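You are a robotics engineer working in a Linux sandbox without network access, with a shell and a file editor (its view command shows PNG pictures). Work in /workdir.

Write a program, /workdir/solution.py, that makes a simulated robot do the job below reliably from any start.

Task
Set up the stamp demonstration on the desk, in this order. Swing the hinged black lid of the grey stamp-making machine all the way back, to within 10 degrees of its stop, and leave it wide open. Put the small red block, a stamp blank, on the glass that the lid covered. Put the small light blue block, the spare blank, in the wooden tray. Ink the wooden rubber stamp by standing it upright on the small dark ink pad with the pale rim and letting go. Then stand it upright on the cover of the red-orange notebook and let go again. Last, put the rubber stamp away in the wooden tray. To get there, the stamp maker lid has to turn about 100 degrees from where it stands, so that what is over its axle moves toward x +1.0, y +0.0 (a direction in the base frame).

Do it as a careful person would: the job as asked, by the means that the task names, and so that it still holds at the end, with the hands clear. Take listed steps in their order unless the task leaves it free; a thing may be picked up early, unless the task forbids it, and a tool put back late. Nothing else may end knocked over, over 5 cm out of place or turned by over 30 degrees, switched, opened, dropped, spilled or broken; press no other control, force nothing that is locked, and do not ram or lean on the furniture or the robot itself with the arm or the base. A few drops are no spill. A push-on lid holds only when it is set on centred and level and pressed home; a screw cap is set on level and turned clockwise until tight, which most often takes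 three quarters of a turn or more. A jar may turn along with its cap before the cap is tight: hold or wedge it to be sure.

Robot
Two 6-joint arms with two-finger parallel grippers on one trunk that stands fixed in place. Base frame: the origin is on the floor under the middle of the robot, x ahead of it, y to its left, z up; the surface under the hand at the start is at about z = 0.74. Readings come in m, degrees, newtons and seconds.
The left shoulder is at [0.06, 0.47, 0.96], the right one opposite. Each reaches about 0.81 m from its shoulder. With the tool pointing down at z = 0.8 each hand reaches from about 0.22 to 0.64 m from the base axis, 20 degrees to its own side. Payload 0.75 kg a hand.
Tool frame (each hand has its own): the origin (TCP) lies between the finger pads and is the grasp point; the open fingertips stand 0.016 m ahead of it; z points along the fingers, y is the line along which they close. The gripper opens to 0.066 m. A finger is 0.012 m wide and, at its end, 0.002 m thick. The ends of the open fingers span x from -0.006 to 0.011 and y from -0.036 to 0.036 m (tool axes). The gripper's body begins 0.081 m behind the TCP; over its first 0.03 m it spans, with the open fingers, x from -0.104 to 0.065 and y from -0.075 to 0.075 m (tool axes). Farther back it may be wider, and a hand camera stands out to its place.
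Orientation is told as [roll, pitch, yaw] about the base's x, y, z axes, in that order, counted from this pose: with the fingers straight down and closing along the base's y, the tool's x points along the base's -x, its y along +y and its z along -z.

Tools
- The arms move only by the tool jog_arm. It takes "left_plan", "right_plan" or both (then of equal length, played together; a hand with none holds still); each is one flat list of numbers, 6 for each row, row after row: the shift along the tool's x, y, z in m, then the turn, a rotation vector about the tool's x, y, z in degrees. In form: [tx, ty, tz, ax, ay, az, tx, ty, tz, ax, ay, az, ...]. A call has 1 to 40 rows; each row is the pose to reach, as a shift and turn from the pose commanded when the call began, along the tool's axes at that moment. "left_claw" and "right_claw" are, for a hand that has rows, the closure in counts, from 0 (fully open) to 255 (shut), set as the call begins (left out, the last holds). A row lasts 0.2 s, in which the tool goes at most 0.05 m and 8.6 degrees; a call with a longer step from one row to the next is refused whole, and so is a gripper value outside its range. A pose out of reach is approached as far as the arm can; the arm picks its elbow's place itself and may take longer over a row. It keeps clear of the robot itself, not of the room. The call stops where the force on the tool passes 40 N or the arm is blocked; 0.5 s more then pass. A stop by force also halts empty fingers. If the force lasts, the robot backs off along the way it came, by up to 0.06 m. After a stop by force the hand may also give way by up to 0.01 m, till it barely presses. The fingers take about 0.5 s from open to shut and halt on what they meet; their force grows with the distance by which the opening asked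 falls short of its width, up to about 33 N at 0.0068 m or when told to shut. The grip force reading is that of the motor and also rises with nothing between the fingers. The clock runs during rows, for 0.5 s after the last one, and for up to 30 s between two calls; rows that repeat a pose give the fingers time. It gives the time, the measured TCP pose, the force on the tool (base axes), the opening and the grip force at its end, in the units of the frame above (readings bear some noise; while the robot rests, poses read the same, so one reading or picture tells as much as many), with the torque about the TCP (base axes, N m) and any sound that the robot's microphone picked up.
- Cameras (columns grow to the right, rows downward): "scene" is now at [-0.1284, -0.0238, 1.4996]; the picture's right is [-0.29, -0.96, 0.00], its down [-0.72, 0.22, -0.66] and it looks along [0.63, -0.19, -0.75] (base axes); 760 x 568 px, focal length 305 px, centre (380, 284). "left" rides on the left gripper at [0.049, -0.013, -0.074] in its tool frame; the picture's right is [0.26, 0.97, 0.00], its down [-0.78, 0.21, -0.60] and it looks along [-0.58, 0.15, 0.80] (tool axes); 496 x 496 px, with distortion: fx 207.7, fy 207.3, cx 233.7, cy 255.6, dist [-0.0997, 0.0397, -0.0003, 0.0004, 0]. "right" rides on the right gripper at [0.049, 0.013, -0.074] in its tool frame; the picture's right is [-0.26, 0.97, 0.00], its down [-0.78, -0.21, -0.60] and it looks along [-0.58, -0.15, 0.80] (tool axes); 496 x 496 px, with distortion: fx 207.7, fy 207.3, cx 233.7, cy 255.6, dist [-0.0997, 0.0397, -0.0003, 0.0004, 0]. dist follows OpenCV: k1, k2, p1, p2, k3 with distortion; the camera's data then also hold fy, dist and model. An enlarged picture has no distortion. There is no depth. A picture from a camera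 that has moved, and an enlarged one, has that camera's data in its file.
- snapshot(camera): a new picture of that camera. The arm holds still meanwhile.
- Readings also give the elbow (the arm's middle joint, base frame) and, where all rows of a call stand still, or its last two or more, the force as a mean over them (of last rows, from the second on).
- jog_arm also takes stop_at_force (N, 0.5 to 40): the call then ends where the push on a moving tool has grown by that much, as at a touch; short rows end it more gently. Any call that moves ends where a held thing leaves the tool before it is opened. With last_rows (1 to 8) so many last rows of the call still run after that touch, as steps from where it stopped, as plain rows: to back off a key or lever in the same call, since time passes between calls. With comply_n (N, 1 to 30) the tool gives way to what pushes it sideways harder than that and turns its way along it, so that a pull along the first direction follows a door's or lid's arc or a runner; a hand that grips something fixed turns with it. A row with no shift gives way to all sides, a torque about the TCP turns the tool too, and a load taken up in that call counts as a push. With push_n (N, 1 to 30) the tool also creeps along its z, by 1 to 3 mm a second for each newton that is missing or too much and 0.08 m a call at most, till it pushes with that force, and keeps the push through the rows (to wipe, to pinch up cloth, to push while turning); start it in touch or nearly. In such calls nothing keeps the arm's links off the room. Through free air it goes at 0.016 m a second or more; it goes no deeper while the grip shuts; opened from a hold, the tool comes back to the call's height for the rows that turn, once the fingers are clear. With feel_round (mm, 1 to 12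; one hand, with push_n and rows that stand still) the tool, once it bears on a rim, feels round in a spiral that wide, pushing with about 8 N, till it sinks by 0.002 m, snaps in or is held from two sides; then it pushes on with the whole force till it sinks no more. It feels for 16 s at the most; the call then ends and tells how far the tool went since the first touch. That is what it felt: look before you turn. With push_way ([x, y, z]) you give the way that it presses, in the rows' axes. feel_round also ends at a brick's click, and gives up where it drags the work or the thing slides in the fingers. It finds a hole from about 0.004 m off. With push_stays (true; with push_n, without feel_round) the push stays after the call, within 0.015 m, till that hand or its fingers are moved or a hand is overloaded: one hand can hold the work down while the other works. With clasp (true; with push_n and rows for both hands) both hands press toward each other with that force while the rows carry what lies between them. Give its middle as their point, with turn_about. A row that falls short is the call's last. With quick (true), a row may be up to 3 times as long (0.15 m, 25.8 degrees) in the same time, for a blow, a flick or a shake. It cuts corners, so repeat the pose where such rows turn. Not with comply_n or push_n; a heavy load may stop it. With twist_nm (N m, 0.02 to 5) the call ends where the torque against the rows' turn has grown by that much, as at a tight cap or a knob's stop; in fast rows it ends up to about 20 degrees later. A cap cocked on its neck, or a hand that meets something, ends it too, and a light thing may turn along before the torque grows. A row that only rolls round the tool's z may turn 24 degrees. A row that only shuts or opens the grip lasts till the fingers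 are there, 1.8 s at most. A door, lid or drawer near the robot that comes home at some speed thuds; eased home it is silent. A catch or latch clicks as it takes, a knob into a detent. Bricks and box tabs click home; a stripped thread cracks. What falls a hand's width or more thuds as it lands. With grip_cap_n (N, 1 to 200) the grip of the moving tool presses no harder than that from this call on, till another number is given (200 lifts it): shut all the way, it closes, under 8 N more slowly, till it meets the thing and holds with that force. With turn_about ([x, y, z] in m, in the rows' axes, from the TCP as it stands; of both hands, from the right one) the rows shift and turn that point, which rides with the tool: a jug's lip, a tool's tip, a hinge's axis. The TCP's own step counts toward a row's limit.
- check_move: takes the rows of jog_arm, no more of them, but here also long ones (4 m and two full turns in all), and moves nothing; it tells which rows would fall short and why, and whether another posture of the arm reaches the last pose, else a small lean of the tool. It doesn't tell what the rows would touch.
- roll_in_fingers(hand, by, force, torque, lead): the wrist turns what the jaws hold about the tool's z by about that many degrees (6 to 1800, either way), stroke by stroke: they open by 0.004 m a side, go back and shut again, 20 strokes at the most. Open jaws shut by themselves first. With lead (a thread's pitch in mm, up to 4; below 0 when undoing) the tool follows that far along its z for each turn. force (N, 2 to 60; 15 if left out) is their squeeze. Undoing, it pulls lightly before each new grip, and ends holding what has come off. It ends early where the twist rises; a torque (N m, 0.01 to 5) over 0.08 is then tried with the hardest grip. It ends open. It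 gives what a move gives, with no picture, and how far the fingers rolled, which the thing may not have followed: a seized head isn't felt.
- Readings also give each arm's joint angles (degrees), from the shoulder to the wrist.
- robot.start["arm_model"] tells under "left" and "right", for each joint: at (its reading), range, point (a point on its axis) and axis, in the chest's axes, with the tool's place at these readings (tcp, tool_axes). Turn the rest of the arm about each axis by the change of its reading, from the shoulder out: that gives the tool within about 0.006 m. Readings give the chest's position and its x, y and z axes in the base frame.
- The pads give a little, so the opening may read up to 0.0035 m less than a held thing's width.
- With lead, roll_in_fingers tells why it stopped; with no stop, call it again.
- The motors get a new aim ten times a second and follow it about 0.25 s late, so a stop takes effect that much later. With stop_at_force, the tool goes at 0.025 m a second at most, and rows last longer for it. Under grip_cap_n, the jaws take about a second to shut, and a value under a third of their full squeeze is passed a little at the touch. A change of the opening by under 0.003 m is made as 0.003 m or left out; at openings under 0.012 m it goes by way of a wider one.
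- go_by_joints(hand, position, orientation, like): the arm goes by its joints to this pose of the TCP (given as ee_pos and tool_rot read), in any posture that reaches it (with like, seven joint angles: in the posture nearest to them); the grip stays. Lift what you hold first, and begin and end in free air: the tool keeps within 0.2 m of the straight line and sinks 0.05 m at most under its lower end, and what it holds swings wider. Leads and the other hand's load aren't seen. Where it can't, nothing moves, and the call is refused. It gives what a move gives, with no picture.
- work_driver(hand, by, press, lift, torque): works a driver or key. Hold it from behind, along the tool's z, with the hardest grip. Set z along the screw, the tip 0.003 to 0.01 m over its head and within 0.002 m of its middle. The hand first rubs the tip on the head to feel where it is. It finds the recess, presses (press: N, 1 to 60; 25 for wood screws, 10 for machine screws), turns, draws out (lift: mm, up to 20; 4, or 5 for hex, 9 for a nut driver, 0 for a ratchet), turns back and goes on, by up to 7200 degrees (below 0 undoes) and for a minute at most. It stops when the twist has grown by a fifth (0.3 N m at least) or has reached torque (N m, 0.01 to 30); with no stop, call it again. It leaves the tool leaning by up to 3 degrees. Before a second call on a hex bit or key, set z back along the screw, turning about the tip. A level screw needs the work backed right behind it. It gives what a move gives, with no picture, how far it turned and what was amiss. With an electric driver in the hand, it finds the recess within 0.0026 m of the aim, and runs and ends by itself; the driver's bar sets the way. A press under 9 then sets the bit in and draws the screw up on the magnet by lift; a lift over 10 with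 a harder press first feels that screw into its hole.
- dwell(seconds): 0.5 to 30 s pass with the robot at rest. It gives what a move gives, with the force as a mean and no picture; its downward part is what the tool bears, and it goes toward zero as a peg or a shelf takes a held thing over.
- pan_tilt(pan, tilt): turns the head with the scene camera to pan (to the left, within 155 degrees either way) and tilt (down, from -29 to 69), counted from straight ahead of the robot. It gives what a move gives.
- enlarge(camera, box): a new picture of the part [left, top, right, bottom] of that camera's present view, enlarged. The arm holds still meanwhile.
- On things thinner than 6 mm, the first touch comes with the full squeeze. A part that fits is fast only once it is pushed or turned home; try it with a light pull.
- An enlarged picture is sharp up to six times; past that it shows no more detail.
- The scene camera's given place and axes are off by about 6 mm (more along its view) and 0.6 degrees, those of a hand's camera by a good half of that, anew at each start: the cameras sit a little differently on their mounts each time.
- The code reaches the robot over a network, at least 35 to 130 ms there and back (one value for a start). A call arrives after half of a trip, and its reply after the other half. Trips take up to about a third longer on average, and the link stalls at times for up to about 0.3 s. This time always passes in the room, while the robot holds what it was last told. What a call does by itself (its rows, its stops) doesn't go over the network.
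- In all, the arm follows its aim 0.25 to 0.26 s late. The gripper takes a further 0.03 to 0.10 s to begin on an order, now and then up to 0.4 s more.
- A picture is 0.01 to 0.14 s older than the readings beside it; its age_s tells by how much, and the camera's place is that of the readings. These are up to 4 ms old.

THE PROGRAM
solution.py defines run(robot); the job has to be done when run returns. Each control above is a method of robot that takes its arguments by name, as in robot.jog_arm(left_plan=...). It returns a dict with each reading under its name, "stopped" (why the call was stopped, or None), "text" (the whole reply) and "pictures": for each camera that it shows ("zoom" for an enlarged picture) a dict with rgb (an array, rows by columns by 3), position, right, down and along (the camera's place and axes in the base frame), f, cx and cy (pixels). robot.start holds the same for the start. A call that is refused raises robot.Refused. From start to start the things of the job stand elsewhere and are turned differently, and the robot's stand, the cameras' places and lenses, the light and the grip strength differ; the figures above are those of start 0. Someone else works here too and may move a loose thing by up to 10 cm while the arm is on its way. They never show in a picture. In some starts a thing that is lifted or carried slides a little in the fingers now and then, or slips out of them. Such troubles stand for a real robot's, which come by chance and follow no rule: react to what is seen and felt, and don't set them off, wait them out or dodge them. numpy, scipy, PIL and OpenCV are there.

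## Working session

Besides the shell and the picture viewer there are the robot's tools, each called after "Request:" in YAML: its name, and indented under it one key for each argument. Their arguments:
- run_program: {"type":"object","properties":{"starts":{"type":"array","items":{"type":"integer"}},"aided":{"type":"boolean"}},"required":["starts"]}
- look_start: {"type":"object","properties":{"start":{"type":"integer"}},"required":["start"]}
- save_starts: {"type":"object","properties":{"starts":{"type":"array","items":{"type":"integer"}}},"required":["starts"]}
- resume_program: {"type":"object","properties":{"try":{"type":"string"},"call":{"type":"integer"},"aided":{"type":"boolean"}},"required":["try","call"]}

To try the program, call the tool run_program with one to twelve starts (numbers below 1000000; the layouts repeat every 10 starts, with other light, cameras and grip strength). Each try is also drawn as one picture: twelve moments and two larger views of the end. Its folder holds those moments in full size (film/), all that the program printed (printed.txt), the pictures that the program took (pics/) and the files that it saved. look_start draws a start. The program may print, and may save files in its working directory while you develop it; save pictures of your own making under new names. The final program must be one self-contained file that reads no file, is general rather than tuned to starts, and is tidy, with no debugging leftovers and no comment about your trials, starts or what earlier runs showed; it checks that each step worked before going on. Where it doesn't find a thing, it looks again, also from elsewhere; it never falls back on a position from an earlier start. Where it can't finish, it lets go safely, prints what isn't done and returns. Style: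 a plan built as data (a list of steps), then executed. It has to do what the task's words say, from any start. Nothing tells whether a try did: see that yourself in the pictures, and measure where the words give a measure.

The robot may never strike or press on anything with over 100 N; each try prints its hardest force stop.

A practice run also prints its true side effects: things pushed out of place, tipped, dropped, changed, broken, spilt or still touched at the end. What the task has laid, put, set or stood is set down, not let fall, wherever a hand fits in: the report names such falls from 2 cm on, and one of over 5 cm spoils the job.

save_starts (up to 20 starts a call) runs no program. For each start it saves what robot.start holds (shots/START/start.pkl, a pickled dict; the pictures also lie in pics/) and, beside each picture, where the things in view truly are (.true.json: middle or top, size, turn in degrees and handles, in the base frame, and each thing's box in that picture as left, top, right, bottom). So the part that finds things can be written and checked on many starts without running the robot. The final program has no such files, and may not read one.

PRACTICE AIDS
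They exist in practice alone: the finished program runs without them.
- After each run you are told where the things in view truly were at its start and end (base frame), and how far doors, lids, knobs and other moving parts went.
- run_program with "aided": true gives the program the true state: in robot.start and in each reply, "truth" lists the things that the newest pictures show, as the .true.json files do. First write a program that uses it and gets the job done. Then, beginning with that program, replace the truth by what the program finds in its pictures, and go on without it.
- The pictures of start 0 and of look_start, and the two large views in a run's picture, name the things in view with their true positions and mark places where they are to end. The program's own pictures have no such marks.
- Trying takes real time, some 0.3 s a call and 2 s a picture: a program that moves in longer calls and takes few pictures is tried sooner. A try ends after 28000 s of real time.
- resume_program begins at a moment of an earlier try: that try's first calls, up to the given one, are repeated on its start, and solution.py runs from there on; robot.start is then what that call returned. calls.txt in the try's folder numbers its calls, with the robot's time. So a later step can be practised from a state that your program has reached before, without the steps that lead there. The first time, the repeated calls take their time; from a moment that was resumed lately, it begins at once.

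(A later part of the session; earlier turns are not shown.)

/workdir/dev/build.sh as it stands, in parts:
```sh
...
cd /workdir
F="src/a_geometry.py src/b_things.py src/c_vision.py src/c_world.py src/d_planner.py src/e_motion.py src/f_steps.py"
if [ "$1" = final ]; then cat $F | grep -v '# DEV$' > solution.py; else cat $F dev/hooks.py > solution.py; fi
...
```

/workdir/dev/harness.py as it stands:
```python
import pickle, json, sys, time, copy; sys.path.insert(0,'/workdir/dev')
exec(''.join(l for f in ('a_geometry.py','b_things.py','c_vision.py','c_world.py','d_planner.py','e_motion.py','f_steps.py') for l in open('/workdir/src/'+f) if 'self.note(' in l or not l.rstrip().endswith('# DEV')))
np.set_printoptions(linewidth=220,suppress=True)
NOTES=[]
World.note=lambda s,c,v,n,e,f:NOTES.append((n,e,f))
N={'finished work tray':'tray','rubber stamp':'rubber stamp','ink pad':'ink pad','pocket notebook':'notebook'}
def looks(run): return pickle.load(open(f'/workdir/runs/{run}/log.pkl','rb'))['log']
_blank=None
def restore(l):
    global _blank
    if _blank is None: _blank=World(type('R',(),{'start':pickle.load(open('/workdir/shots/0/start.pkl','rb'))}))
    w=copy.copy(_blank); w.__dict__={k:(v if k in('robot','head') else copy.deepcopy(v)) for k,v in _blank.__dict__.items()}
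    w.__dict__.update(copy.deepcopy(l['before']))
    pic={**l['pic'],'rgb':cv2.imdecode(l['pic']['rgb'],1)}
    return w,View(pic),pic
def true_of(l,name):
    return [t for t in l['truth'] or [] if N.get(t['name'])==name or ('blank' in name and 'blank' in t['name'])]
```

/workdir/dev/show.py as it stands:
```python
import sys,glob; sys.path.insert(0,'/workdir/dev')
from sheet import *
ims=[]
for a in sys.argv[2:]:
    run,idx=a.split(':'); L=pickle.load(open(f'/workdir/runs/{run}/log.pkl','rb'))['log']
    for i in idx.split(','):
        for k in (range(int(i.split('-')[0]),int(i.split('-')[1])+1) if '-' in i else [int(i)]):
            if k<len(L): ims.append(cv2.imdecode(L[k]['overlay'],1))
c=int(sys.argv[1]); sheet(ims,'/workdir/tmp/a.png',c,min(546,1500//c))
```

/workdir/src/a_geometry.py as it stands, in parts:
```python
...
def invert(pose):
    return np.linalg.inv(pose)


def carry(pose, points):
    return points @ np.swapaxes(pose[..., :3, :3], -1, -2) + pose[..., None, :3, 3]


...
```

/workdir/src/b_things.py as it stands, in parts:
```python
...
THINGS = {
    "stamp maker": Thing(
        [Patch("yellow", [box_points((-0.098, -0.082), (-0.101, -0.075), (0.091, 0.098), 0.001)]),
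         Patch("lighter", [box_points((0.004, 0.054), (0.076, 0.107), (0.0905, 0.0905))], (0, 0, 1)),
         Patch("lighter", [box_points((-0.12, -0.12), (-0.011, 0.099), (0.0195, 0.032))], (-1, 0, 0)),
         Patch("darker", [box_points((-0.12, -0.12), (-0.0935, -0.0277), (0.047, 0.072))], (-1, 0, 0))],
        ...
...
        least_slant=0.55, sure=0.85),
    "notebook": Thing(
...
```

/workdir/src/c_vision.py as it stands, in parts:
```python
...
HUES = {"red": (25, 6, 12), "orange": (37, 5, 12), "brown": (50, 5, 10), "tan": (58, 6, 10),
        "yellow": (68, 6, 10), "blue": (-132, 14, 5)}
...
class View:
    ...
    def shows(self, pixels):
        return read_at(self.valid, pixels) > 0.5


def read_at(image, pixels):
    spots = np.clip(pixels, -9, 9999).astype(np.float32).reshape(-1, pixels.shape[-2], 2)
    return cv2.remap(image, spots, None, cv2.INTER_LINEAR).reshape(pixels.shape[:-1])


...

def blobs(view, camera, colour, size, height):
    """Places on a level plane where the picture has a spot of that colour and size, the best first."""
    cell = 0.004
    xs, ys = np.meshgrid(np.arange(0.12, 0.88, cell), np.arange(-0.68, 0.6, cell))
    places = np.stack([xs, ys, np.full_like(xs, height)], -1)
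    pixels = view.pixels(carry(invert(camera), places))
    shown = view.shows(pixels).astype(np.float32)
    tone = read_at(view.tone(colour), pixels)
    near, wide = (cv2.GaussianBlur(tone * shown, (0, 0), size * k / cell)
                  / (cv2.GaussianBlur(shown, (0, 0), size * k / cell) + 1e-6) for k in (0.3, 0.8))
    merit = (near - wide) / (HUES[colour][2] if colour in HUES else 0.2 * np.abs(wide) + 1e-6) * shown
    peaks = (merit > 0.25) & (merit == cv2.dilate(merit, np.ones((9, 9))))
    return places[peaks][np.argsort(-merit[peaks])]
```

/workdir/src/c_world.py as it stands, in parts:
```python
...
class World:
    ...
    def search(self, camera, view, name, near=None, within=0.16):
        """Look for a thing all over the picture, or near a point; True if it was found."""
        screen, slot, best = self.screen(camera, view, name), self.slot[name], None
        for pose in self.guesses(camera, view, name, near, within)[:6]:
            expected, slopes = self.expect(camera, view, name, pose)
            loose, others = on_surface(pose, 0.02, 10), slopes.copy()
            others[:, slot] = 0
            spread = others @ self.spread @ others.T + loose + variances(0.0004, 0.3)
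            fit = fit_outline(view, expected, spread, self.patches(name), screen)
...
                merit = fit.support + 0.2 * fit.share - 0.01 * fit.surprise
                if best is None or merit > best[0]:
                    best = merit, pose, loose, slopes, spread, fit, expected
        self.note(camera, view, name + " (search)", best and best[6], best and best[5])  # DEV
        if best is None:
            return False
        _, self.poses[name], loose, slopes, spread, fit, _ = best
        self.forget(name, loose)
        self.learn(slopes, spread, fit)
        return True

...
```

```bash
cd /workdir; python3 - <<'EOF'
def sub(f,a,b,n=1):
    s=open(f).read(); assert s.count(a)>=1,(f,a); open(f,'w').write(s.replace(a,b) if n==0 else s.replace(a,b,n))
V='src/c_vision.py'
s=open(V).read(); s=s[:s.index('def blobs(')]
s+='''def blobs(view, camera, colour, size, height):
    """Places on a level plane where the picture has a spot of that colour and size, the best first."""
    cell = 0.002
    xs, ys = np.meshgrid(np.arange(0.12, 0.88, cell), np.arange(-0.62, 0.5, cell))
    places = np.stack([xs, ys, np.full_like(xs, height)], -1)
    pixels = view.pixels(carry(invert(camera), places))
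    tone = read_at(view.tone(colour), pixels)
    if colour == "darker":
        # Widening what is pale brings out a thin rim.
        tone, size = cv2.erode(tone, np.ones((9, 9))), 0.6 * size
    places, tone = places[::2, ::2], tone[::2, ::2]
    shown = view.shows(pixels[::2, ::2]).astype(np.float32)
    near, wide = (cv2.GaussianBlur(tone * shown, (0, 0), size * k / cell)
                  / (cv2.GaussianBlur(shown, (0, 0), size * k / cell) + 1e-6) for k in (0.15, 0.4))
    merit = (near - wide) / (HUES[colour][2] if colour in HUES else 0.15 * np.abs(wide) + 1e-6) * shown
    peaks = (merit > 0.25) & (merit == cv2.dilate(merit, np.ones((9, 9))))
    return places[peaks][np.argsort(-merit[peaks])]
'''
open(V,'w').write(s)
W='src/c_world.py'
sub(W,"if fit and fit.support > THINGS[name].sure and fit.share > 0.45 and fit.surprise < 20:","if fit and fit.support > THINGS[name].sure + 0.35 * (1 - fit.share) and fit.surprise < 20:")
sub('src/b_things.py','least_slant=0.55, sure=0.85','least_slant=0.55, sure=0.8')
EOF
python3 dev/recall.py "ink pad" 1 006_start0 007_start1 007_start2 007_start3; python3 dev/show.py 3 006_start0:44,66 007_start1:70,61,62,66 007_start2:39,48 007_start3:3
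```

```text
006_start0 miss44l miss45l miss66r
007_start1 miss70l miss73l
007_start2 miss39l miss58r miss61r miss62r
007_start3 FP0s(0.81/1.0@[ 0.59 -0.1   0.74]) miss3l miss4r miss51l miss52r miss65l miss66r miss79l miss80r miss93l miss94r miss107l miss108r
ink pad {'hit': 24, 'miss': 21, 'fp': 1, 'na': 329} 68s
```

View /workdir/tmp/a.png

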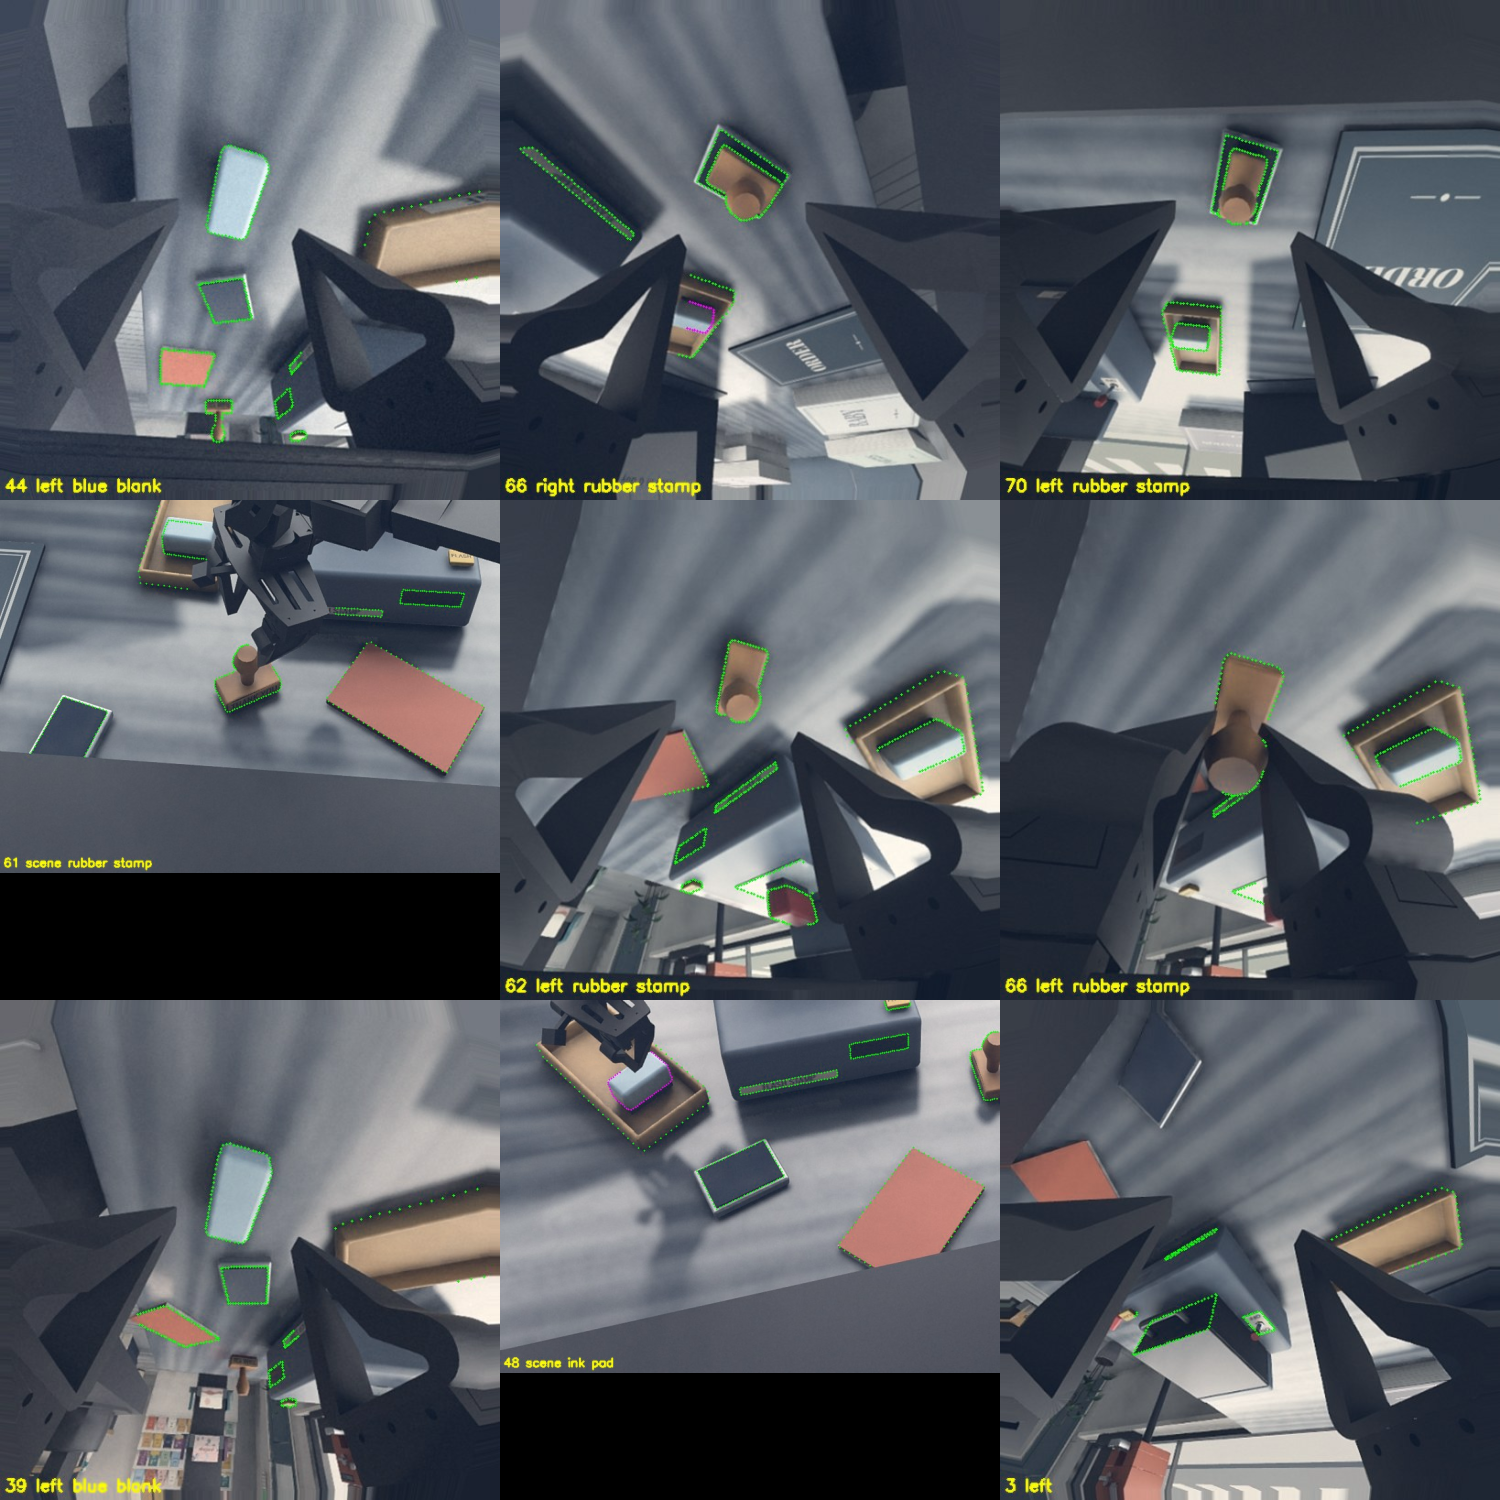

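```bash
cd /workdir && ls && wc -l src/* && cat dev/build.sh && cat src/a_geometry.py src/b_things.py
```

```text
dev
pics
runs
shots
solution.py
src
start0
tmp
  147 src/a_geometry.py
  156 src/b_things.py
  271 src/c_vision.py
  339 src/c_world.py
  241 src/d_planner.py
  106 src/e_motion.py
  293 src/f_steps.py
 1553 total
#!/bin/bash
cd /workdir
F="src/a_geometry.py src/b_things.py src/c_vision.py src/c_world.py src/d_planner.py src/e_motion.py src/f_steps.py"
if [ "$1" = final ]; then cat $F | grep -v '# DEV$' > solution.py; else cat $F dev/hooks.py > solution.py; fi
python3 -m py_compile solution.py && rm -rf __pycache__ && wc -l solution.py
"""Sets up the stamp demonstration on the desk.

The job is the list of steps in PLAN.  Things are found by fitting their outlines to the
pictures; the same fits calibrate the arms and the cameras.  Poses are 4 x 4 matrices in the
base frame, lengths are in metres and angles in degrees unless a name says otherwise.
"""
import itertools
from dataclasses import dataclass, field

import cv2
import numpy as np
from scipy.spatial.transform import Rotation

DESK = 0.74
UP = np.array([0.0, 0.0, 1.0])


class Trouble(Exception):
    """An attempt did not work out; the step may be tried again."""


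# ----------------------------------------------------------------------------- poses

def shift(x=0.0, y=0.0, z=0.0):
    pose = np.eye(4)
    pose[:3, 3] = x, y, z
    return pose


def turn(axis, degrees):
    """Turn about "x", "y" or "z"; an array of angles gives an array of poses."""
    angle = np.radians(degrees)
    i, j = {"x": (1, 2), "y": (2, 0), "z": (0, 1)}[axis]
    pose = np.tile(np.eye(4), np.shape(angle) + (1, 1))
    pose[..., i, i] = pose[..., j, j] = np.cos(angle)
    pose[..., j, i] = np.sin(angle)
    pose[..., i, j] = -np.sin(angle)
    return pose


def nudge(step):
    """The pose for a shift and a rotation vector (radians), six numbers in all."""
    pose = shift(*step[:3])
    pose[:3, :3] = cv2.Rodrigues(np.array(step[3:], float))[0]
    return pose


def step_between(start, end):
    """The inverse of nudge: the step from one pose to another, in the axes of the first."""
    pose = invert(start) @ end
    return np.r_[pose[:3, 3], Rotation.from_matrix(pose[:3, :3]).as_rotvec()]


def invert(pose):
    return np.linalg.inv(pose)


def carry(pose, points):
    return points @ np.swapaxes(pose[..., :3, :3], -1, -2) + pose[..., None, :3, 3]


def moved(pose, vector):
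    pose = pose.copy()
    pose[..., :3, 3] += vector
    return pose


def distance(a, b):
    return float(np.linalg.norm(a[:3, 3] - b[:3, 3]))


def unit(vector):
    return vector / np.linalg.norm(vector, axis=-1, keepdims=True)


def line(start, end, pace, swing=6.0):
    """Poses along the straight way to end, at most pace and swing apart."""
    step = step_between(start, end)
    count = max(np.linalg.norm(step[:3]) / pace, np.degrees(np.linalg.norm(step[3:])) / swing)
    count = max(1, int(np.ceil(count)))
    return [start @ nudge(step * i / count) for i in range(1, count + 1)]


POINTING_DOWN = turn("y", 180)


# ----------------------------------------------------------------------------- the robot's build

SHOULDERS = {"left": shift(0.06, 0.47, 0.96), "right": shift(0.06, -0.47, 0.96)}
OTHER = {"left": "right", "right": "left"}
UPPER_ARM, FOREARM, HAND_LENGTH, ELBOW_KINK = 0.3059, 0.3, 0.1998, 11.31
FULL_GAP = 0.066

# The joints stay within these bounds, which keep the elbow bent and the wrist off its
# singular line, and cost more the nearer they come to them.
JOINT_LOW = np.array([-120.0, -70.0, 22.0, -135.0, 14.0, -163.0])
JOINT_HIGH = np.array([120.0, 65.0, 165.0, 135.0, 118.0, 163.0])
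JOINT_EASE = np.array([10.0, 12.0, 22.0, 50.0, 20.0, 25.0])


def links(side, joints):
    """The poses of the elbow and of the tool."""
    q = np.moveaxis(np.asarray(joints, float), -1, 0)
    upper = SHOULDERS[side] @ turn("z", q[0]) @ turn("y", q[1] + ELBOW_KINK)
    elbow = upper @ shift(z=UPPER_ARM) @ turn("y", q[2] - ELBOW_KINK - 90)
    wrist = elbow @ shift(FOREARM) @ turn("x", q[3]) @ turn("y", q[4]) @ turn("x", q[5])
    return elbow, wrist @ turn("y", 90) @ shift(z=HAND_LENGTH)


def joints_for(side, tool):
    """The joint angles for tool poses; NaN where they are out of reach."""
    reach = tool[..., :3, 3] - HAND_LENGTH * tool[..., :3, 2] - SHOULDERS[side][:3, 3]
    far = np.linalg.norm(reach, axis=-1)
    with np.errstate(invalid="ignore"):
        rise = np.arccos((UPPER_ARM**2 + far**2 - FOREARM**2) / (2 * UPPER_ARM * far))
        bend = np.arccos((far**2 - UPPER_ARM**2 - FOREARM**2) / (2 * UPPER_ARM * FOREARM))
    waist = np.degrees(np.arctan2(reach[..., 1], reach[..., 0]))
    shoulder = 90 - ELBOW_KINK - np.degrees(np.arcsin(reach[..., 2] / far) + rise)
    elbow = ELBOW_KINK + np.degrees(bend)
    w = turn("y", 90 - shoulder - elbow) @ turn("z", -waist) @ tool @ turn("y", -90)
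    wrist = np.degrees([np.arctan2(w[..., 1, 0], -w[..., 2, 0]),
                        np.arccos(np.clip(w[..., 0, 0], -1, 1)),
                        np.arctan2(w[..., 0, 1], w[..., 0, 2])])
    return np.stack([waist, shoulder, elbow, *wrist], -1)


def strain(joints):
    """The cost of postures: 0 when comfortable, infinite when out of bounds."""
    room = np.minimum(joints - JOINT_LOW, JOINT_HIGH - joints)
    cost = (np.clip(1 - room / JOINT_EASE, 0, None) ** 2).sum(-1)
    return np.where((room >= 0).all(-1), cost, np.inf)


def finger_balls(gap):
    """Balls (x, y, z, radius) that fill the two fingers, in the tool frame."""
    rows = [(0.0025, 0.004, 0.012, 0.004), (0.001, 0.007, 0.002, 0.005), (0, 0.010, -0.009, 0.007),
            (0, 0.013, -0.023, 0.010), (0, 0.015, -0.042, 0.013), (0, 0.013, -0.064, 0.014)]
    return np.array([(middle + i * half, j * (gap / 2 + radius - 0.001), z, radius)
                     for middle, half, z, radius in rows for i in (-1, 1) for j in (-1, 1)])


HAND_BALLS = np.array(
    [(x, y, -0.096, 0.017) for x in (-0.016, 0.016) for y in (-0.061, -0.037, -0.012, 0.012, 0.037, 0.061)]
    + [(0.049, y, -0.076, 0.017) for y in (-0.013, 0.013)]
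    + [(-0.088, 0, -0.122, 0.032), (-0.045, 0, -0.125, 0.028), (0, 0, -0.135, 0.032),
       (0, 0, -0.17, 0.036), (0, 0, -0.2, 0.036)])
FOREARM_BALLS = np.array([(x, 0, 0, 0.04) for x in np.linspace(0.05, 0.26, 5)])


# ----------------------------------------------------------------------------- the things

@dataclass
class Solid:
    """A box that the arms keep clear of; one that is not opaque is just a margin."""
    pose: np.ndarray
    half: np.ndarray
    opaque: bool = True

    @classmethod
    def spanning(cls, xs, ys, zs, opaque=True):
        low, high = np.transpose([xs, ys, zs])
        return cls(shift(*(low + high) / 2), (high - low) / 2, opaque)

    def at(self, pose):
        return Solid(pose @ self.pose, self.half, self.opaque)

    def gap_to(self, points):
        out = np.abs((points - self.pose[:3, 3]) @ self.pose[:3, :3]) - self.half
        return np.linalg.norm(np.maximum(out, 0), axis=-1) + np.minimum(out.max(-1), 0)

    def corners(self):
        return carry(self.pose, box_points(*np.c_[-self.half, self.half]))


def box_points(xs, ys, zs, rounding=0.0):
    """Points whose hull is a box, with rounded edges if asked."""
    low, high = np.transpose([xs, ys, zs])
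    signs = np.array(list(itertools.product((-1, 1), repeat=3)))
    bulges = unit(np.array(list(itertools.product((0.0, 1.0), repeat=3))[1:]))
    reach = (high - low) / 2 - rounding + rounding * bulges
    return np.unique(((low + high) / 2 + signs[:, None] * reach).reshape(-1, 3), axis=0)


def lathe_points(*profile):
    """Points whose hull is the solid turned from (radius, height) pairs."""
    angles = np.radians(np.arange(0, 360, 22.5))
    return np.array([(r * np.cos(a), r * np.sin(a), z) for r, z in profile for a in angles])


def both(half):
    return -half, half


@dataclass
class Patch:
    """A piece of a thing that shows in one colour: a union of convex hulls."""
    colour: str
    hulls: list
    facing: tuple = None


@dataclass
class Thing:
    """A thing's build, in a frame whose origin is the middle of its foot."""
    patches: list
    solids: list
    balls: np.ndarray = None
    grasps: list = field(default_factory=list)
    width: float = 0.0
    release: float = 0.0
    symmetry: int = 180
    least_slant: float = 0.25
    sure: float = 0.68
    rests: tuple = (np.eye(4),)


def blank_grasps():
    """(tool pose in the blank's frame, cost): across its narrow sides, leaning if need be."""
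    return [(shift(0, 0, 0.025 + abs(lean) * 1.5e-4) @ turn("z", flip + skew) @ turn("x", lean)
             @ turn("y", pitch) @ POINTING_DOWN,
             (pitch / 60) ** 2 + (lean / 15) ** 2 + (skew / 14) ** 2)
            for flip in (0, 180) for pitch in range(-50, 51, 10)
            for lean in (0, -8, 8, -16, 16, -24, 24) for skew in (0, -10, 10)]


def stamp_grasps():
    """(tool pose in the stamp's frame, cost): on its knob, from any side."""
    return [(shift(0, 0, 0.058) @ turn("z", around) @ turn("y", pitch) @ POINTING_DOWN,
             (pitch / 50) ** 2)
            for around in range(0, 360, 15) for pitch in range(-60, 31, 10)]


def blank(colour):
    return Thing(
        [Patch(colour, [box_points(both(0.031), both(0.017), (0.008, 0.038), 0.005)])],
        [Solid.spanning(both(0.031), both(0.017), (0, 0.038))],
        np.array([(x, y, z, 0.008) for x in (-0.024, -0.008, 0.008, 0.024)
                  for y in both(0.01) for z in (0.008, 0.03)]),
        blank_grasps(), width=0.034, release=0.052)


# The stamp maker's front faces its own -x.  The lid is given in the machine's frame when shut.
HINGE = shift(0.093, 0, 0.15)
LID_STOP = 100.0
LID_BAR = shift(-0.085, 0, 0.129)
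LID_INSIDE = shift(0.0, 0, 0.146)
GLASS = shift(0.009, 0, 0.092)
LID_SOLIDS = [Solid.spanning((-0.057, 0.093), both(0.07), (0.143, 0.15)),
              Solid.spanning((-0.057, -0.052), both(0.07), (0.092, 0.15)),
              Solid.spanning((-0.057, 0.093), (-0.07, -0.065), (0.092, 0.15)),
              Solid.spanning((-0.057, 0.093), (0.065, 0.07), (0.092, 0.15))]
LID_HANDLE = Solid.spanning((-0.091, -0.057), both(0.042), (0.123, 0.135), opaque=False)
LID_PATCHES = [Patch("darker", [box_points((-0.057, 0.093), both(0.07), (0.092, 0.15))]),
               Patch("darker", [box_points((-0.057, 0.093), both(0.07), (0.092, 0.092))], (0, 0, -1))]
SHUT_LID_PATCHES = [Patch("darker", [box_points((-0.057, -0.057), both(0.07), (0.092, 0.15))], (-1, 0, 0))]
GLASS_HALF = np.array([0.049, 0.0545])
GLASS_PATCH = Patch("lighter", [carry(GLASS, box_points(*map(both, GLASS_HALF), (0, 0)))], (0, 0, 1))
TRAY_INSIDE, TRAY_FLOOR = np.array([0.094, 0.0415]), 0.005
PAD, PAD_TOP = np.array([0.0425, 0.03]), 0.015
COVER, COVER_TOP = np.array([0.045, 0.07]), 0.008

THINGS = {
    "stamp maker": Thing(
        [Patch("yellow", [box_points((-0.098, -0.082), (-0.101, -0.075), (0.091, 0.098), 0.001)]),
         Patch("lighter", [box_points((0.004, 0.054), (0.076, 0.107), (0.0905, 0.0905))], (0, 0, 1)),
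         Patch("lighter", [box_points((-0.12, -0.12), (-0.011, 0.099), (0.0195, 0.032))], (-1, 0, 0)),
         Patch("darker", [box_points((-0.12, -0.12), (-0.0935, -0.0277), (0.047, 0.072))], (-1, 0, 0))],
        [Solid.spanning(both(0.12), both(0.11), (0, 0.09)),
         Solid.spanning((0.093, 0.11), both(0.07), (0.09, 0.15)),
         Solid.spanning((-0.102, -0.078), (-0.105, -0.071), (0.09, 0.104), opaque=False),
         Solid.spanning((0.0, 0.05), (0.078, 0.106), (0.09, 0.13), opaque=False)],
        symmetry=360),
    "red blank": blank("red"),
    "blue blank": blank("blue"),
    "rubber stamp": Thing(
        [Patch("brown", [box_points(both(0.032), both(0.017), (0.004, 0.022), 0.003),
                         lathe_points((0.007, 0.022), (0.008, 0.045)),
                         lathe_points((0.008, 0.045), (0.015, 0.06), (0.011, 0.074))])],
        [Solid.spanning(both(0.032), both(0.017), (0, 0.022)),
         Solid.spanning(both(0.013), both(0.013), (0.022, 0.074))],
        np.array([(x, y, 0.009, 0.009) for x in (-0.024, -0.008, 0.008, 0.024) for y in both(0.009)]
                 + [(0, 0, 0.06, 0.015)]),
        stamp_grasps(), width=0.026, release=FULL_GAP),
    "tray": Thing(
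        [Patch("tan", [box_points(both(0.1), both(0.0475), (0, 0.025), 0.002)])],
        [Solid.spanning(both(0.1), ys, (0, 0.025)) for ys in ((-0.0475, -0.0415), (0.0415, 0.0475))]
        + [Solid.spanning(xs, both(0.0475), (0, 0.025)) for xs in ((-0.1, -0.094), (0.094, 0.1))]),
    "ink pad": Thing(
        [Patch("darker", [box_points(both(0.0385), both(0.026), (PAD_TOP, PAD_TOP))], (0, 0, 1))],
        [Solid.spanning(both(0.0425), both(0.03), (0, PAD_TOP))],
        least_slant=0.55, sure=0.8),
    "notebook": Thing(
        [Patch("orange", [box_points(both(COVER[0]), both(COVER[1]), (0.007, COVER_TOP))])],
        [Solid.spanning(both(COVER[0]), both(COVER[1]), (0, COVER_TOP))]),
}
SURE_FIRST = ["notebook", "tray", "stamp maker", "red blank", "rubber stamp", "blue blank", "ink pad"]
TOPS = [("stamp maker", GLASS, GLASS_HALF),
        ("stamp maker", shift(z=0.09), np.array([0.12, 0.11])),
        ("ink pad", shift(z=PAD_TOP), PAD),
        ("notebook", shift(z=COVER_TOP), COVER),
        ("tray", shift(z=TRAY_FLOOR), TRAY_INSIDE)]
DESK_SOLID = Solid.spanning((0.0, 1.5), (-1.0, 1.5), (DESK - 0.1, DESK))
ROBOT_BOARD = Solid.spanning((-0.3, 0.18), both(0.62), (DESK, 0.84))
```

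```bash
cd /workdir && cat src/c_vision.py
```

```text
# ----------------------------------------------------------------------------- seeing

# colour: (hue, its leeway, the chroma below which it counts as faint)
HUES = {"red": (25, 6, 12), "orange": (37, 5, 12), "brown": (50, 5, 10), "tan": (58, 6, 10),
        "yellow": (68, 6, 10), "blue": (-132, 14, 5)}
BODY_IN_VIEW = 0.87  # below this part of its height, a hand's picture shows the gripper's body


class View:
    """A picture without distortion, its colours measured against the picture's own greys."""

    def __init__(self, picture):
        self.read_pose = shift(*picture["position"])
        axes = np.column_stack([picture["right"], picture["down"], picture["along"]])
        self.read_pose[:3, :3] = Rotation.from_matrix(axes).as_matrix()
        self.focal, self.centre = picture["f"], np.array([picture["cx"], picture["cy"]], float)
        rgb = picture["rgb"].astype(np.float32)
        self.valid = np.ones(rgb.shape[:2], np.float32)
        if "dist" in picture:
            self.valid[int(BODY_IN_VIEW * len(rgb)):] = 0
            rgb = self.straighten(rgb, picture)
        self.valid = cv2.erode(self.valid, np.ones((7, 7)), borderValue=0)
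        red, green, blue = cv2.split(cv2.GaussianBlur(rgb, (0, 0), 0.7))
        self.light = (red + green + blue) / 3
        self.tint = self.against_grey(red - green + 1j * ((red + green) / 2 - blue))
        self.tones = {}

    def straighten(self, rgb, picture, border=25):
        lens = np.array([[self.focal, 0, picture["cx"]], [0, picture["fy"], picture["cy"]], [0, 0, 1]])
        self.centre = self.centre + border
        plain = np.array([[self.focal, 0, self.centre[0]], [0, self.focal, self.centre[1]], [0, 0, 1]])
        size = (rgb.shape[1] + 2 * border, rgb.shape[0] + 2 * border)
        maps = cv2.initUndistortRectifyMap(lens, np.array(picture["dist"]), None, plain, size, cv2.CV_32FC1)
        self.valid = cv2.remap(self.valid, *maps, cv2.INTER_NEAREST)
        return cv2.remap(rgb, *maps, cv2.INTER_CUBIC, borderMode=cv2.BORDER_REPLICATE)

    def against_grey(self, tint):
        """Take off the colour cast, which changes with brightness."""
        light, sample = self.light[::4, ::4].ravel() / 255, tint[::4, ::4].ravel()
        grey = np.abs(sample + 3 + 8j) < 30
        for leeway in (15, 9, 6):
            curve = np.polyfit(light[grey], sample[grey], 2)
            grey = np.abs(sample - np.polyval(curve, light)) < leeway
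        return tint - np.polyval(curve, np.clip(self.light / 255, *np.percentile(light[grey], (1, 99))))

    def tone(self, colour):
        """An image that is higher inside a patch of that colour than around it."""
        if colour not in self.tones:
            if colour in HUES:
                hue, leeway, faint = HUES[colour]
                tint = self.tint * np.exp(-1j * np.radians(hue))
                off = np.maximum(np.abs(tint.imag) - 1, 0) / np.maximum(tint.real, 1e-3)
                tone = np.maximum(tint.real, 0) / (1 + np.minimum(off / np.radians(leeway), 99) ** 4)
                if colour == "blue":
                    # Beside warm colours, its shaded sides look merely grey.
                    tone += np.clip(0.3 * tint.real, -2 * faint, 0)
            else:
                tone = self.light if colour == "lighter" else -self.light
            self.tones[colour] = tone.astype(np.float32)
        return self.tones[colour]

    def contrast(self, colour, inner, outer):
        """How clearly tones inside and outside make an edge of that colour, from 0 to 1."""
        faint, clear = (HUES[colour][2], 0.55) if colour in HUES else (20, 0.13)
        return np.clip((inner - outer) / (np.abs(inner) + np.abs(outer) + faint) / clear, 0, 1)

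    def pixels(self, points):
        """Where points of the camera's frame show."""
        return self.centre + self.focal * points[..., :2] / np.maximum(points[..., 2:], 1e-3)

    def shows(self, pixels):
        return read_at(self.valid, pixels) > 0.5


def read_at(image, pixels):
    spots = np.clip(pixels, -9, 9999).astype(np.float32).reshape(-1, pixels.shape[-2], 2)
    return cv2.remap(image, spots, None, cv2.INTER_LINEAR).reshape(pixels.shape[:-1])


@dataclass
class Screen:
    """What may hide a thing from a camera: boxes, and balls for the arms (base frame)."""
    camera: np.ndarray
    solids: list
    balls: np.ndarray

    def rays(self, points):
        rays = points @ self.camera[:3, :3].T
        return unit(rays), np.linalg.norm(rays, axis=1)

    def behind_arms(self, points):
        """Which of these points of the camera's frame an arm hides."""
        (rays, length), centres = self.rays(points), self.balls[:, :3] - self.camera[:3, 3]
        along = rays @ centres.T
        miss = (centres**2).sum(1) - along**2 - self.balls[:, 3] ** 2
        return ((miss < 0) & (along > 0) & (along < length[:, None] + 0.004)).any(1)

    def behind_things(self, points):
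        (rays, length), eye = self.rays(points), self.camera[:3, 3]
        hidden = np.zeros(len(points), bool)
        for solid in self.solids:
            axes = solid.pose[:3, :3]
            start, way = (eye - solid.pose[:3, 3]) @ axes, rays @ axes + 1e-12
            cuts = (np.array([-1, 1])[:, None, None] * (solid.half - 0.001) - start) / way
            enter, leave = cuts.min(0).max(1), cuts.max(0).min(1)
            hidden |= (enter < leave) & (enter > 0) & (enter < length - 0.003)
        return hidden


def hull_edge(view, pose, hull, count):
    """Points evenly along the outline of a hull, and the outline's outward normals."""
    flat = view.pixels(carry(pose, hull))
    ring = cv2.convexHull(flat.astype(np.float32), returnPoints=False)[:, 0]
    sides = flat[np.roll(ring, -1)] - flat[ring]
    lengths = np.linalg.norm(sides, axis=1) + 1e-9
    normals = sides[:, ::-1] * (1, -1) / lengths[:, None]
    ends = np.cumsum(lengths)
    count = int(np.clip(ends[-1] / 3, 1, count))
    marks = (np.arange(count) + 0.5) * ends[-1] / count
    side = np.searchsorted(ends, marks)
    rest = ((ends[side] - marks) / lengths[side])[:, None]
    points = hull[ring][side] * rest + hull[np.roll(ring, -1)][side] * (1 - rest)
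    return points, normals[side], (normals, (normals * flat[ring]).sum(1))


@dataclass
class Outline:
    """The part of a thing's outline that a camera should see; points are in the thing's frame."""
    points: np.ndarray
    normals: np.ndarray
    colours: np.ndarray
    share: float

    @classmethod
    def of(cls, view, expected, patches, screen, step=np.zeros(6), count=70):
        """The outline of the patches, a step away from their expected pose in the camera's frame."""
        pose = expected @ nudge(step)
        points, normals, colours, total = [np.zeros((0, 3))], [np.zeros((0, 2))], [], 1
        for patch in patches:
            seen = carry(pose, patch.hulls[0])
            if seen[:, 2].min() < 0.015:
                total += count
                continue
            if patch.facing is not None and unit(seen.mean(0)) @ pose[:3, :3] @ patch.facing > -0.2:
                continue
            edges = [hull_edge(view, pose, hull, count) for hull in patch.hulls]
            for own, (spots, outward, _) in enumerate(edges):
                seen = carry(pose, spots)
                flat = view.pixels(seen)
                keep = np.ones(len(spots), bool)
                for other, (_, _, (sides, levels)) in enumerate(edges):
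                    if other != own:
                        keep &= (flat @ sides.T - levels).max(1) > 1.5
                total += keep.sum()
                keep &= view.shows(flat) & ~screen.behind_arms(seen)
                keep &= ~screen.behind_things(carry(expected, spots))
                points.append(spots[keep])
                normals.append(outward[keep])
                colours += [patch.colour] * keep.sum()
        return cls(np.vstack(points), np.vstack(normals), np.array(colours), len(colours) / total)

    def usable(self):
        return len(self.points) >= 14 and self.share >= 0.2

    def best_shift(self, view, pixels, radius):
        """(score, shift in pixels) at which the outline lies best on the picture's edges."""
        stride = max(1.0, radius / 12)
        steps = np.arange(-12, 13)[np.abs(np.arange(-12, 13)) * stride <= radius + 0.5] * stride
        shifts = np.stack(np.meshgrid(steps, steps), -1).reshape(-1, 1, 2)
        score = np.zeros(len(shifts))
        for colour in set(self.colours):
            own = self.colours == colour
            spots, across = pixels[own] + shifts, self.normals[own] * (1.2 + 0.6 * stride)
            tone = view.tone(colour)
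            edge = view.contrast(colour, read_at(tone, spots - across), read_at(tone, spots + across))
            score += (edge * view.shows(spots)).sum(1) / len(pixels)
        best = np.argmax(score * (1 - 0.1 * (shifts[:, 0] ** 2).sum(1) / radius**2))
        return score[best], shifts[best, 0]

    def edges(self, view, pixels, radius):
        """For each point, the nearest good edge along its normal: (pixel, clearness)."""
        marks = np.arange(-2 * int(radius) - 6, 2 * int(radius) + 7) / 2
        spots = pixels[:, None] + marks[:, None] * self.normals[:, None]
        found, clear = np.zeros(len(pixels)), np.zeros(len(pixels))
        for colour in set(self.colours):
            own = self.colours == colour
            tone = read_at(view.tone(colour), spots[own])
            slope = tone[:, 2:-6] + tone[:, 3:-5] - tone[:, 5:-3] - tone[:, 6:-2]
            before, at, after = slope[:, :-2], slope[:, 1:-1], slope[:, 2:]
            edge = view.contrast(colour, tone[:, :-10], tone[:, 10:]) * (at >= before) * (at >= after)
            edge *= (at > 0.3 * (tone[:, :-10] - tone[:, 10:])) * view.shows(spots[own][:, 5:-5])
            pick = np.arange(own.sum()), (edge * np.exp(-0.7 * (marks[5:-5] / radius) ** 2)).argmax(1)
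            bend = np.minimum(before[pick] - 2 * at[pick] + after[pick], -1e-6)
            found[own] = marks[5:-5][pick[1]] + 0.25 * np.clip((before - after)[pick] / bend, -1, 1)
            clear[own] = edge[pick]
        return pixels + found[:, None] * self.normals, clear


def pixel_slopes(view, pose, points):
    """How the pixels of points move with a nudge of the pose: n x 2 x 6."""
    seen = carry(pose, points)
    by_point = np.concatenate([np.tile(np.eye(2), (len(seen), 1, 1)), -seen[:, :2, None] / seen[:, 2:, None]], 2)
    by_point = view.focal / seen[:, 2:, None] * by_point @ pose[:3, :3]
    return np.concatenate([by_point, np.cross(points[:, None], by_point)], 2)


@dataclass
class Fit:
    """A thing's pose in a picture, as a step from the expected one."""
    step: np.ndarray
    spread: np.ndarray
    support: float
    share: float
    surprise: float


def fit_outline(view, pose, spread, patches, screen):
    """Fit the patches to the picture, from an expected pose (camera frame) and its covariance."""
    outline = Outline.of(view, pose, patches, screen)
    if not outline.usable():
        return None
    slopes = pixel_slopes(view, pose, outline.points)
    doubt = np.sqrt(np.einsum("nij,jk,nik->n", slopes, spread, slopes).mean())
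    pixels = view.pixels(carry(pose, outline.points))
    _, offset = outline.best_shift(view, pixels, np.clip(2.5 * doubt, 3, 45))
    pixel = max(1.0, 0.0007 * view.focal / np.linalg.norm(pose[:3, 3]))

    # The seventh unknown is how far blur moves all edges outward, in pixels.
    prior = np.diag(np.full(7, 1 / 0.35**2))
    prior[:6, :6] = np.linalg.inv(spread)
    step = np.zeros(7)
    for radius in np.clip(doubt * np.array([1.0, 0.7, 0.4, 0.2, 0, 0]), 2.5 * pixel, 14 * pixel):
        found, clear = outline.edges(view, pixels + offset, radius)
        weight = (clear > 0.3) * clear * min(1, 16 / len(clear)) / (0.6 * pixel) ** 2
        miss = ((found - pixels - offset) * outline.normals).sum(1)
        for _ in range(3):
            trust = weight / (1 + (miss / (0.45 * radius)) ** 2) ** 2
            now = pose @ nudge(step[:6])
            slopes = np.einsum("ni,nij->nj", outline.normals, pixel_slopes(view, now, outline.points))
            slopes = np.c_[slopes, np.ones(len(slopes))]
            miss = ((found - view.pixels(carry(now, outline.points))) * outline.normals).sum(1) - step[6]
            sureness = prior + slopes.T @ (slopes * trust[:, None])
            change = np.linalg.solve(sureness, slopes.T @ (trust * miss) - prior @ step)
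            step, miss = step + change, miss - slopes @ change
        support = np.mean((clear > 0.3) * np.exp(-0.5 * (miss / (1.2 * pixel)) ** 4))
        outline, offset = Outline.of(view, pose, patches, screen, step[:6]), 0
        if not outline.usable():
            return None
        pixels = view.pixels(carry(pose @ nudge(step[:6]), outline.points))
    return Fit(step[:6], np.linalg.inv(sureness)[:6, :6], support, outline.share, step @ prior @ step)


def blobs(view, camera, colour, size, height):
    """Places on a level plane where the picture has a spot of that colour and size, the best first."""
    cell = 0.002
    xs, ys = np.meshgrid(np.arange(0.12, 0.88, cell), np.arange(-0.62, 0.5, cell))
    places = np.stack([xs, ys, np.full_like(xs, height)], -1)
    pixels = view.pixels(carry(invert(camera), places))
    tone = read_at(view.tone(colour), pixels)
    if colour == "darker":
        # Widening what is pale brings out a thin rim.
        tone, size = cv2.erode(tone, np.ones((9, 9))), 0.6 * size
    places, tone = places[::2, ::2], tone[::2, ::2]
    shown = view.shows(pixels[::2, ::2]).astype(np.float32)
    near, wide = (cv2.GaussianBlur(tone * shown, (0, 0), size * k / cell)
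                  / (cv2.GaussianBlur(shown, (0, 0), size * k / cell) + 1e-6) for k in (0.15, 0.4))
    merit = (near - wide) / (HUES[colour][2] if colour in HUES else 0.15 * np.abs(wide) + 1e-6) * shown
    peaks = (merit > 0.25) & (merit == cv2.dilate(merit, np.ones((9, 9))))
    return places[peaks][np.argsort(-merit[peaks])]
```

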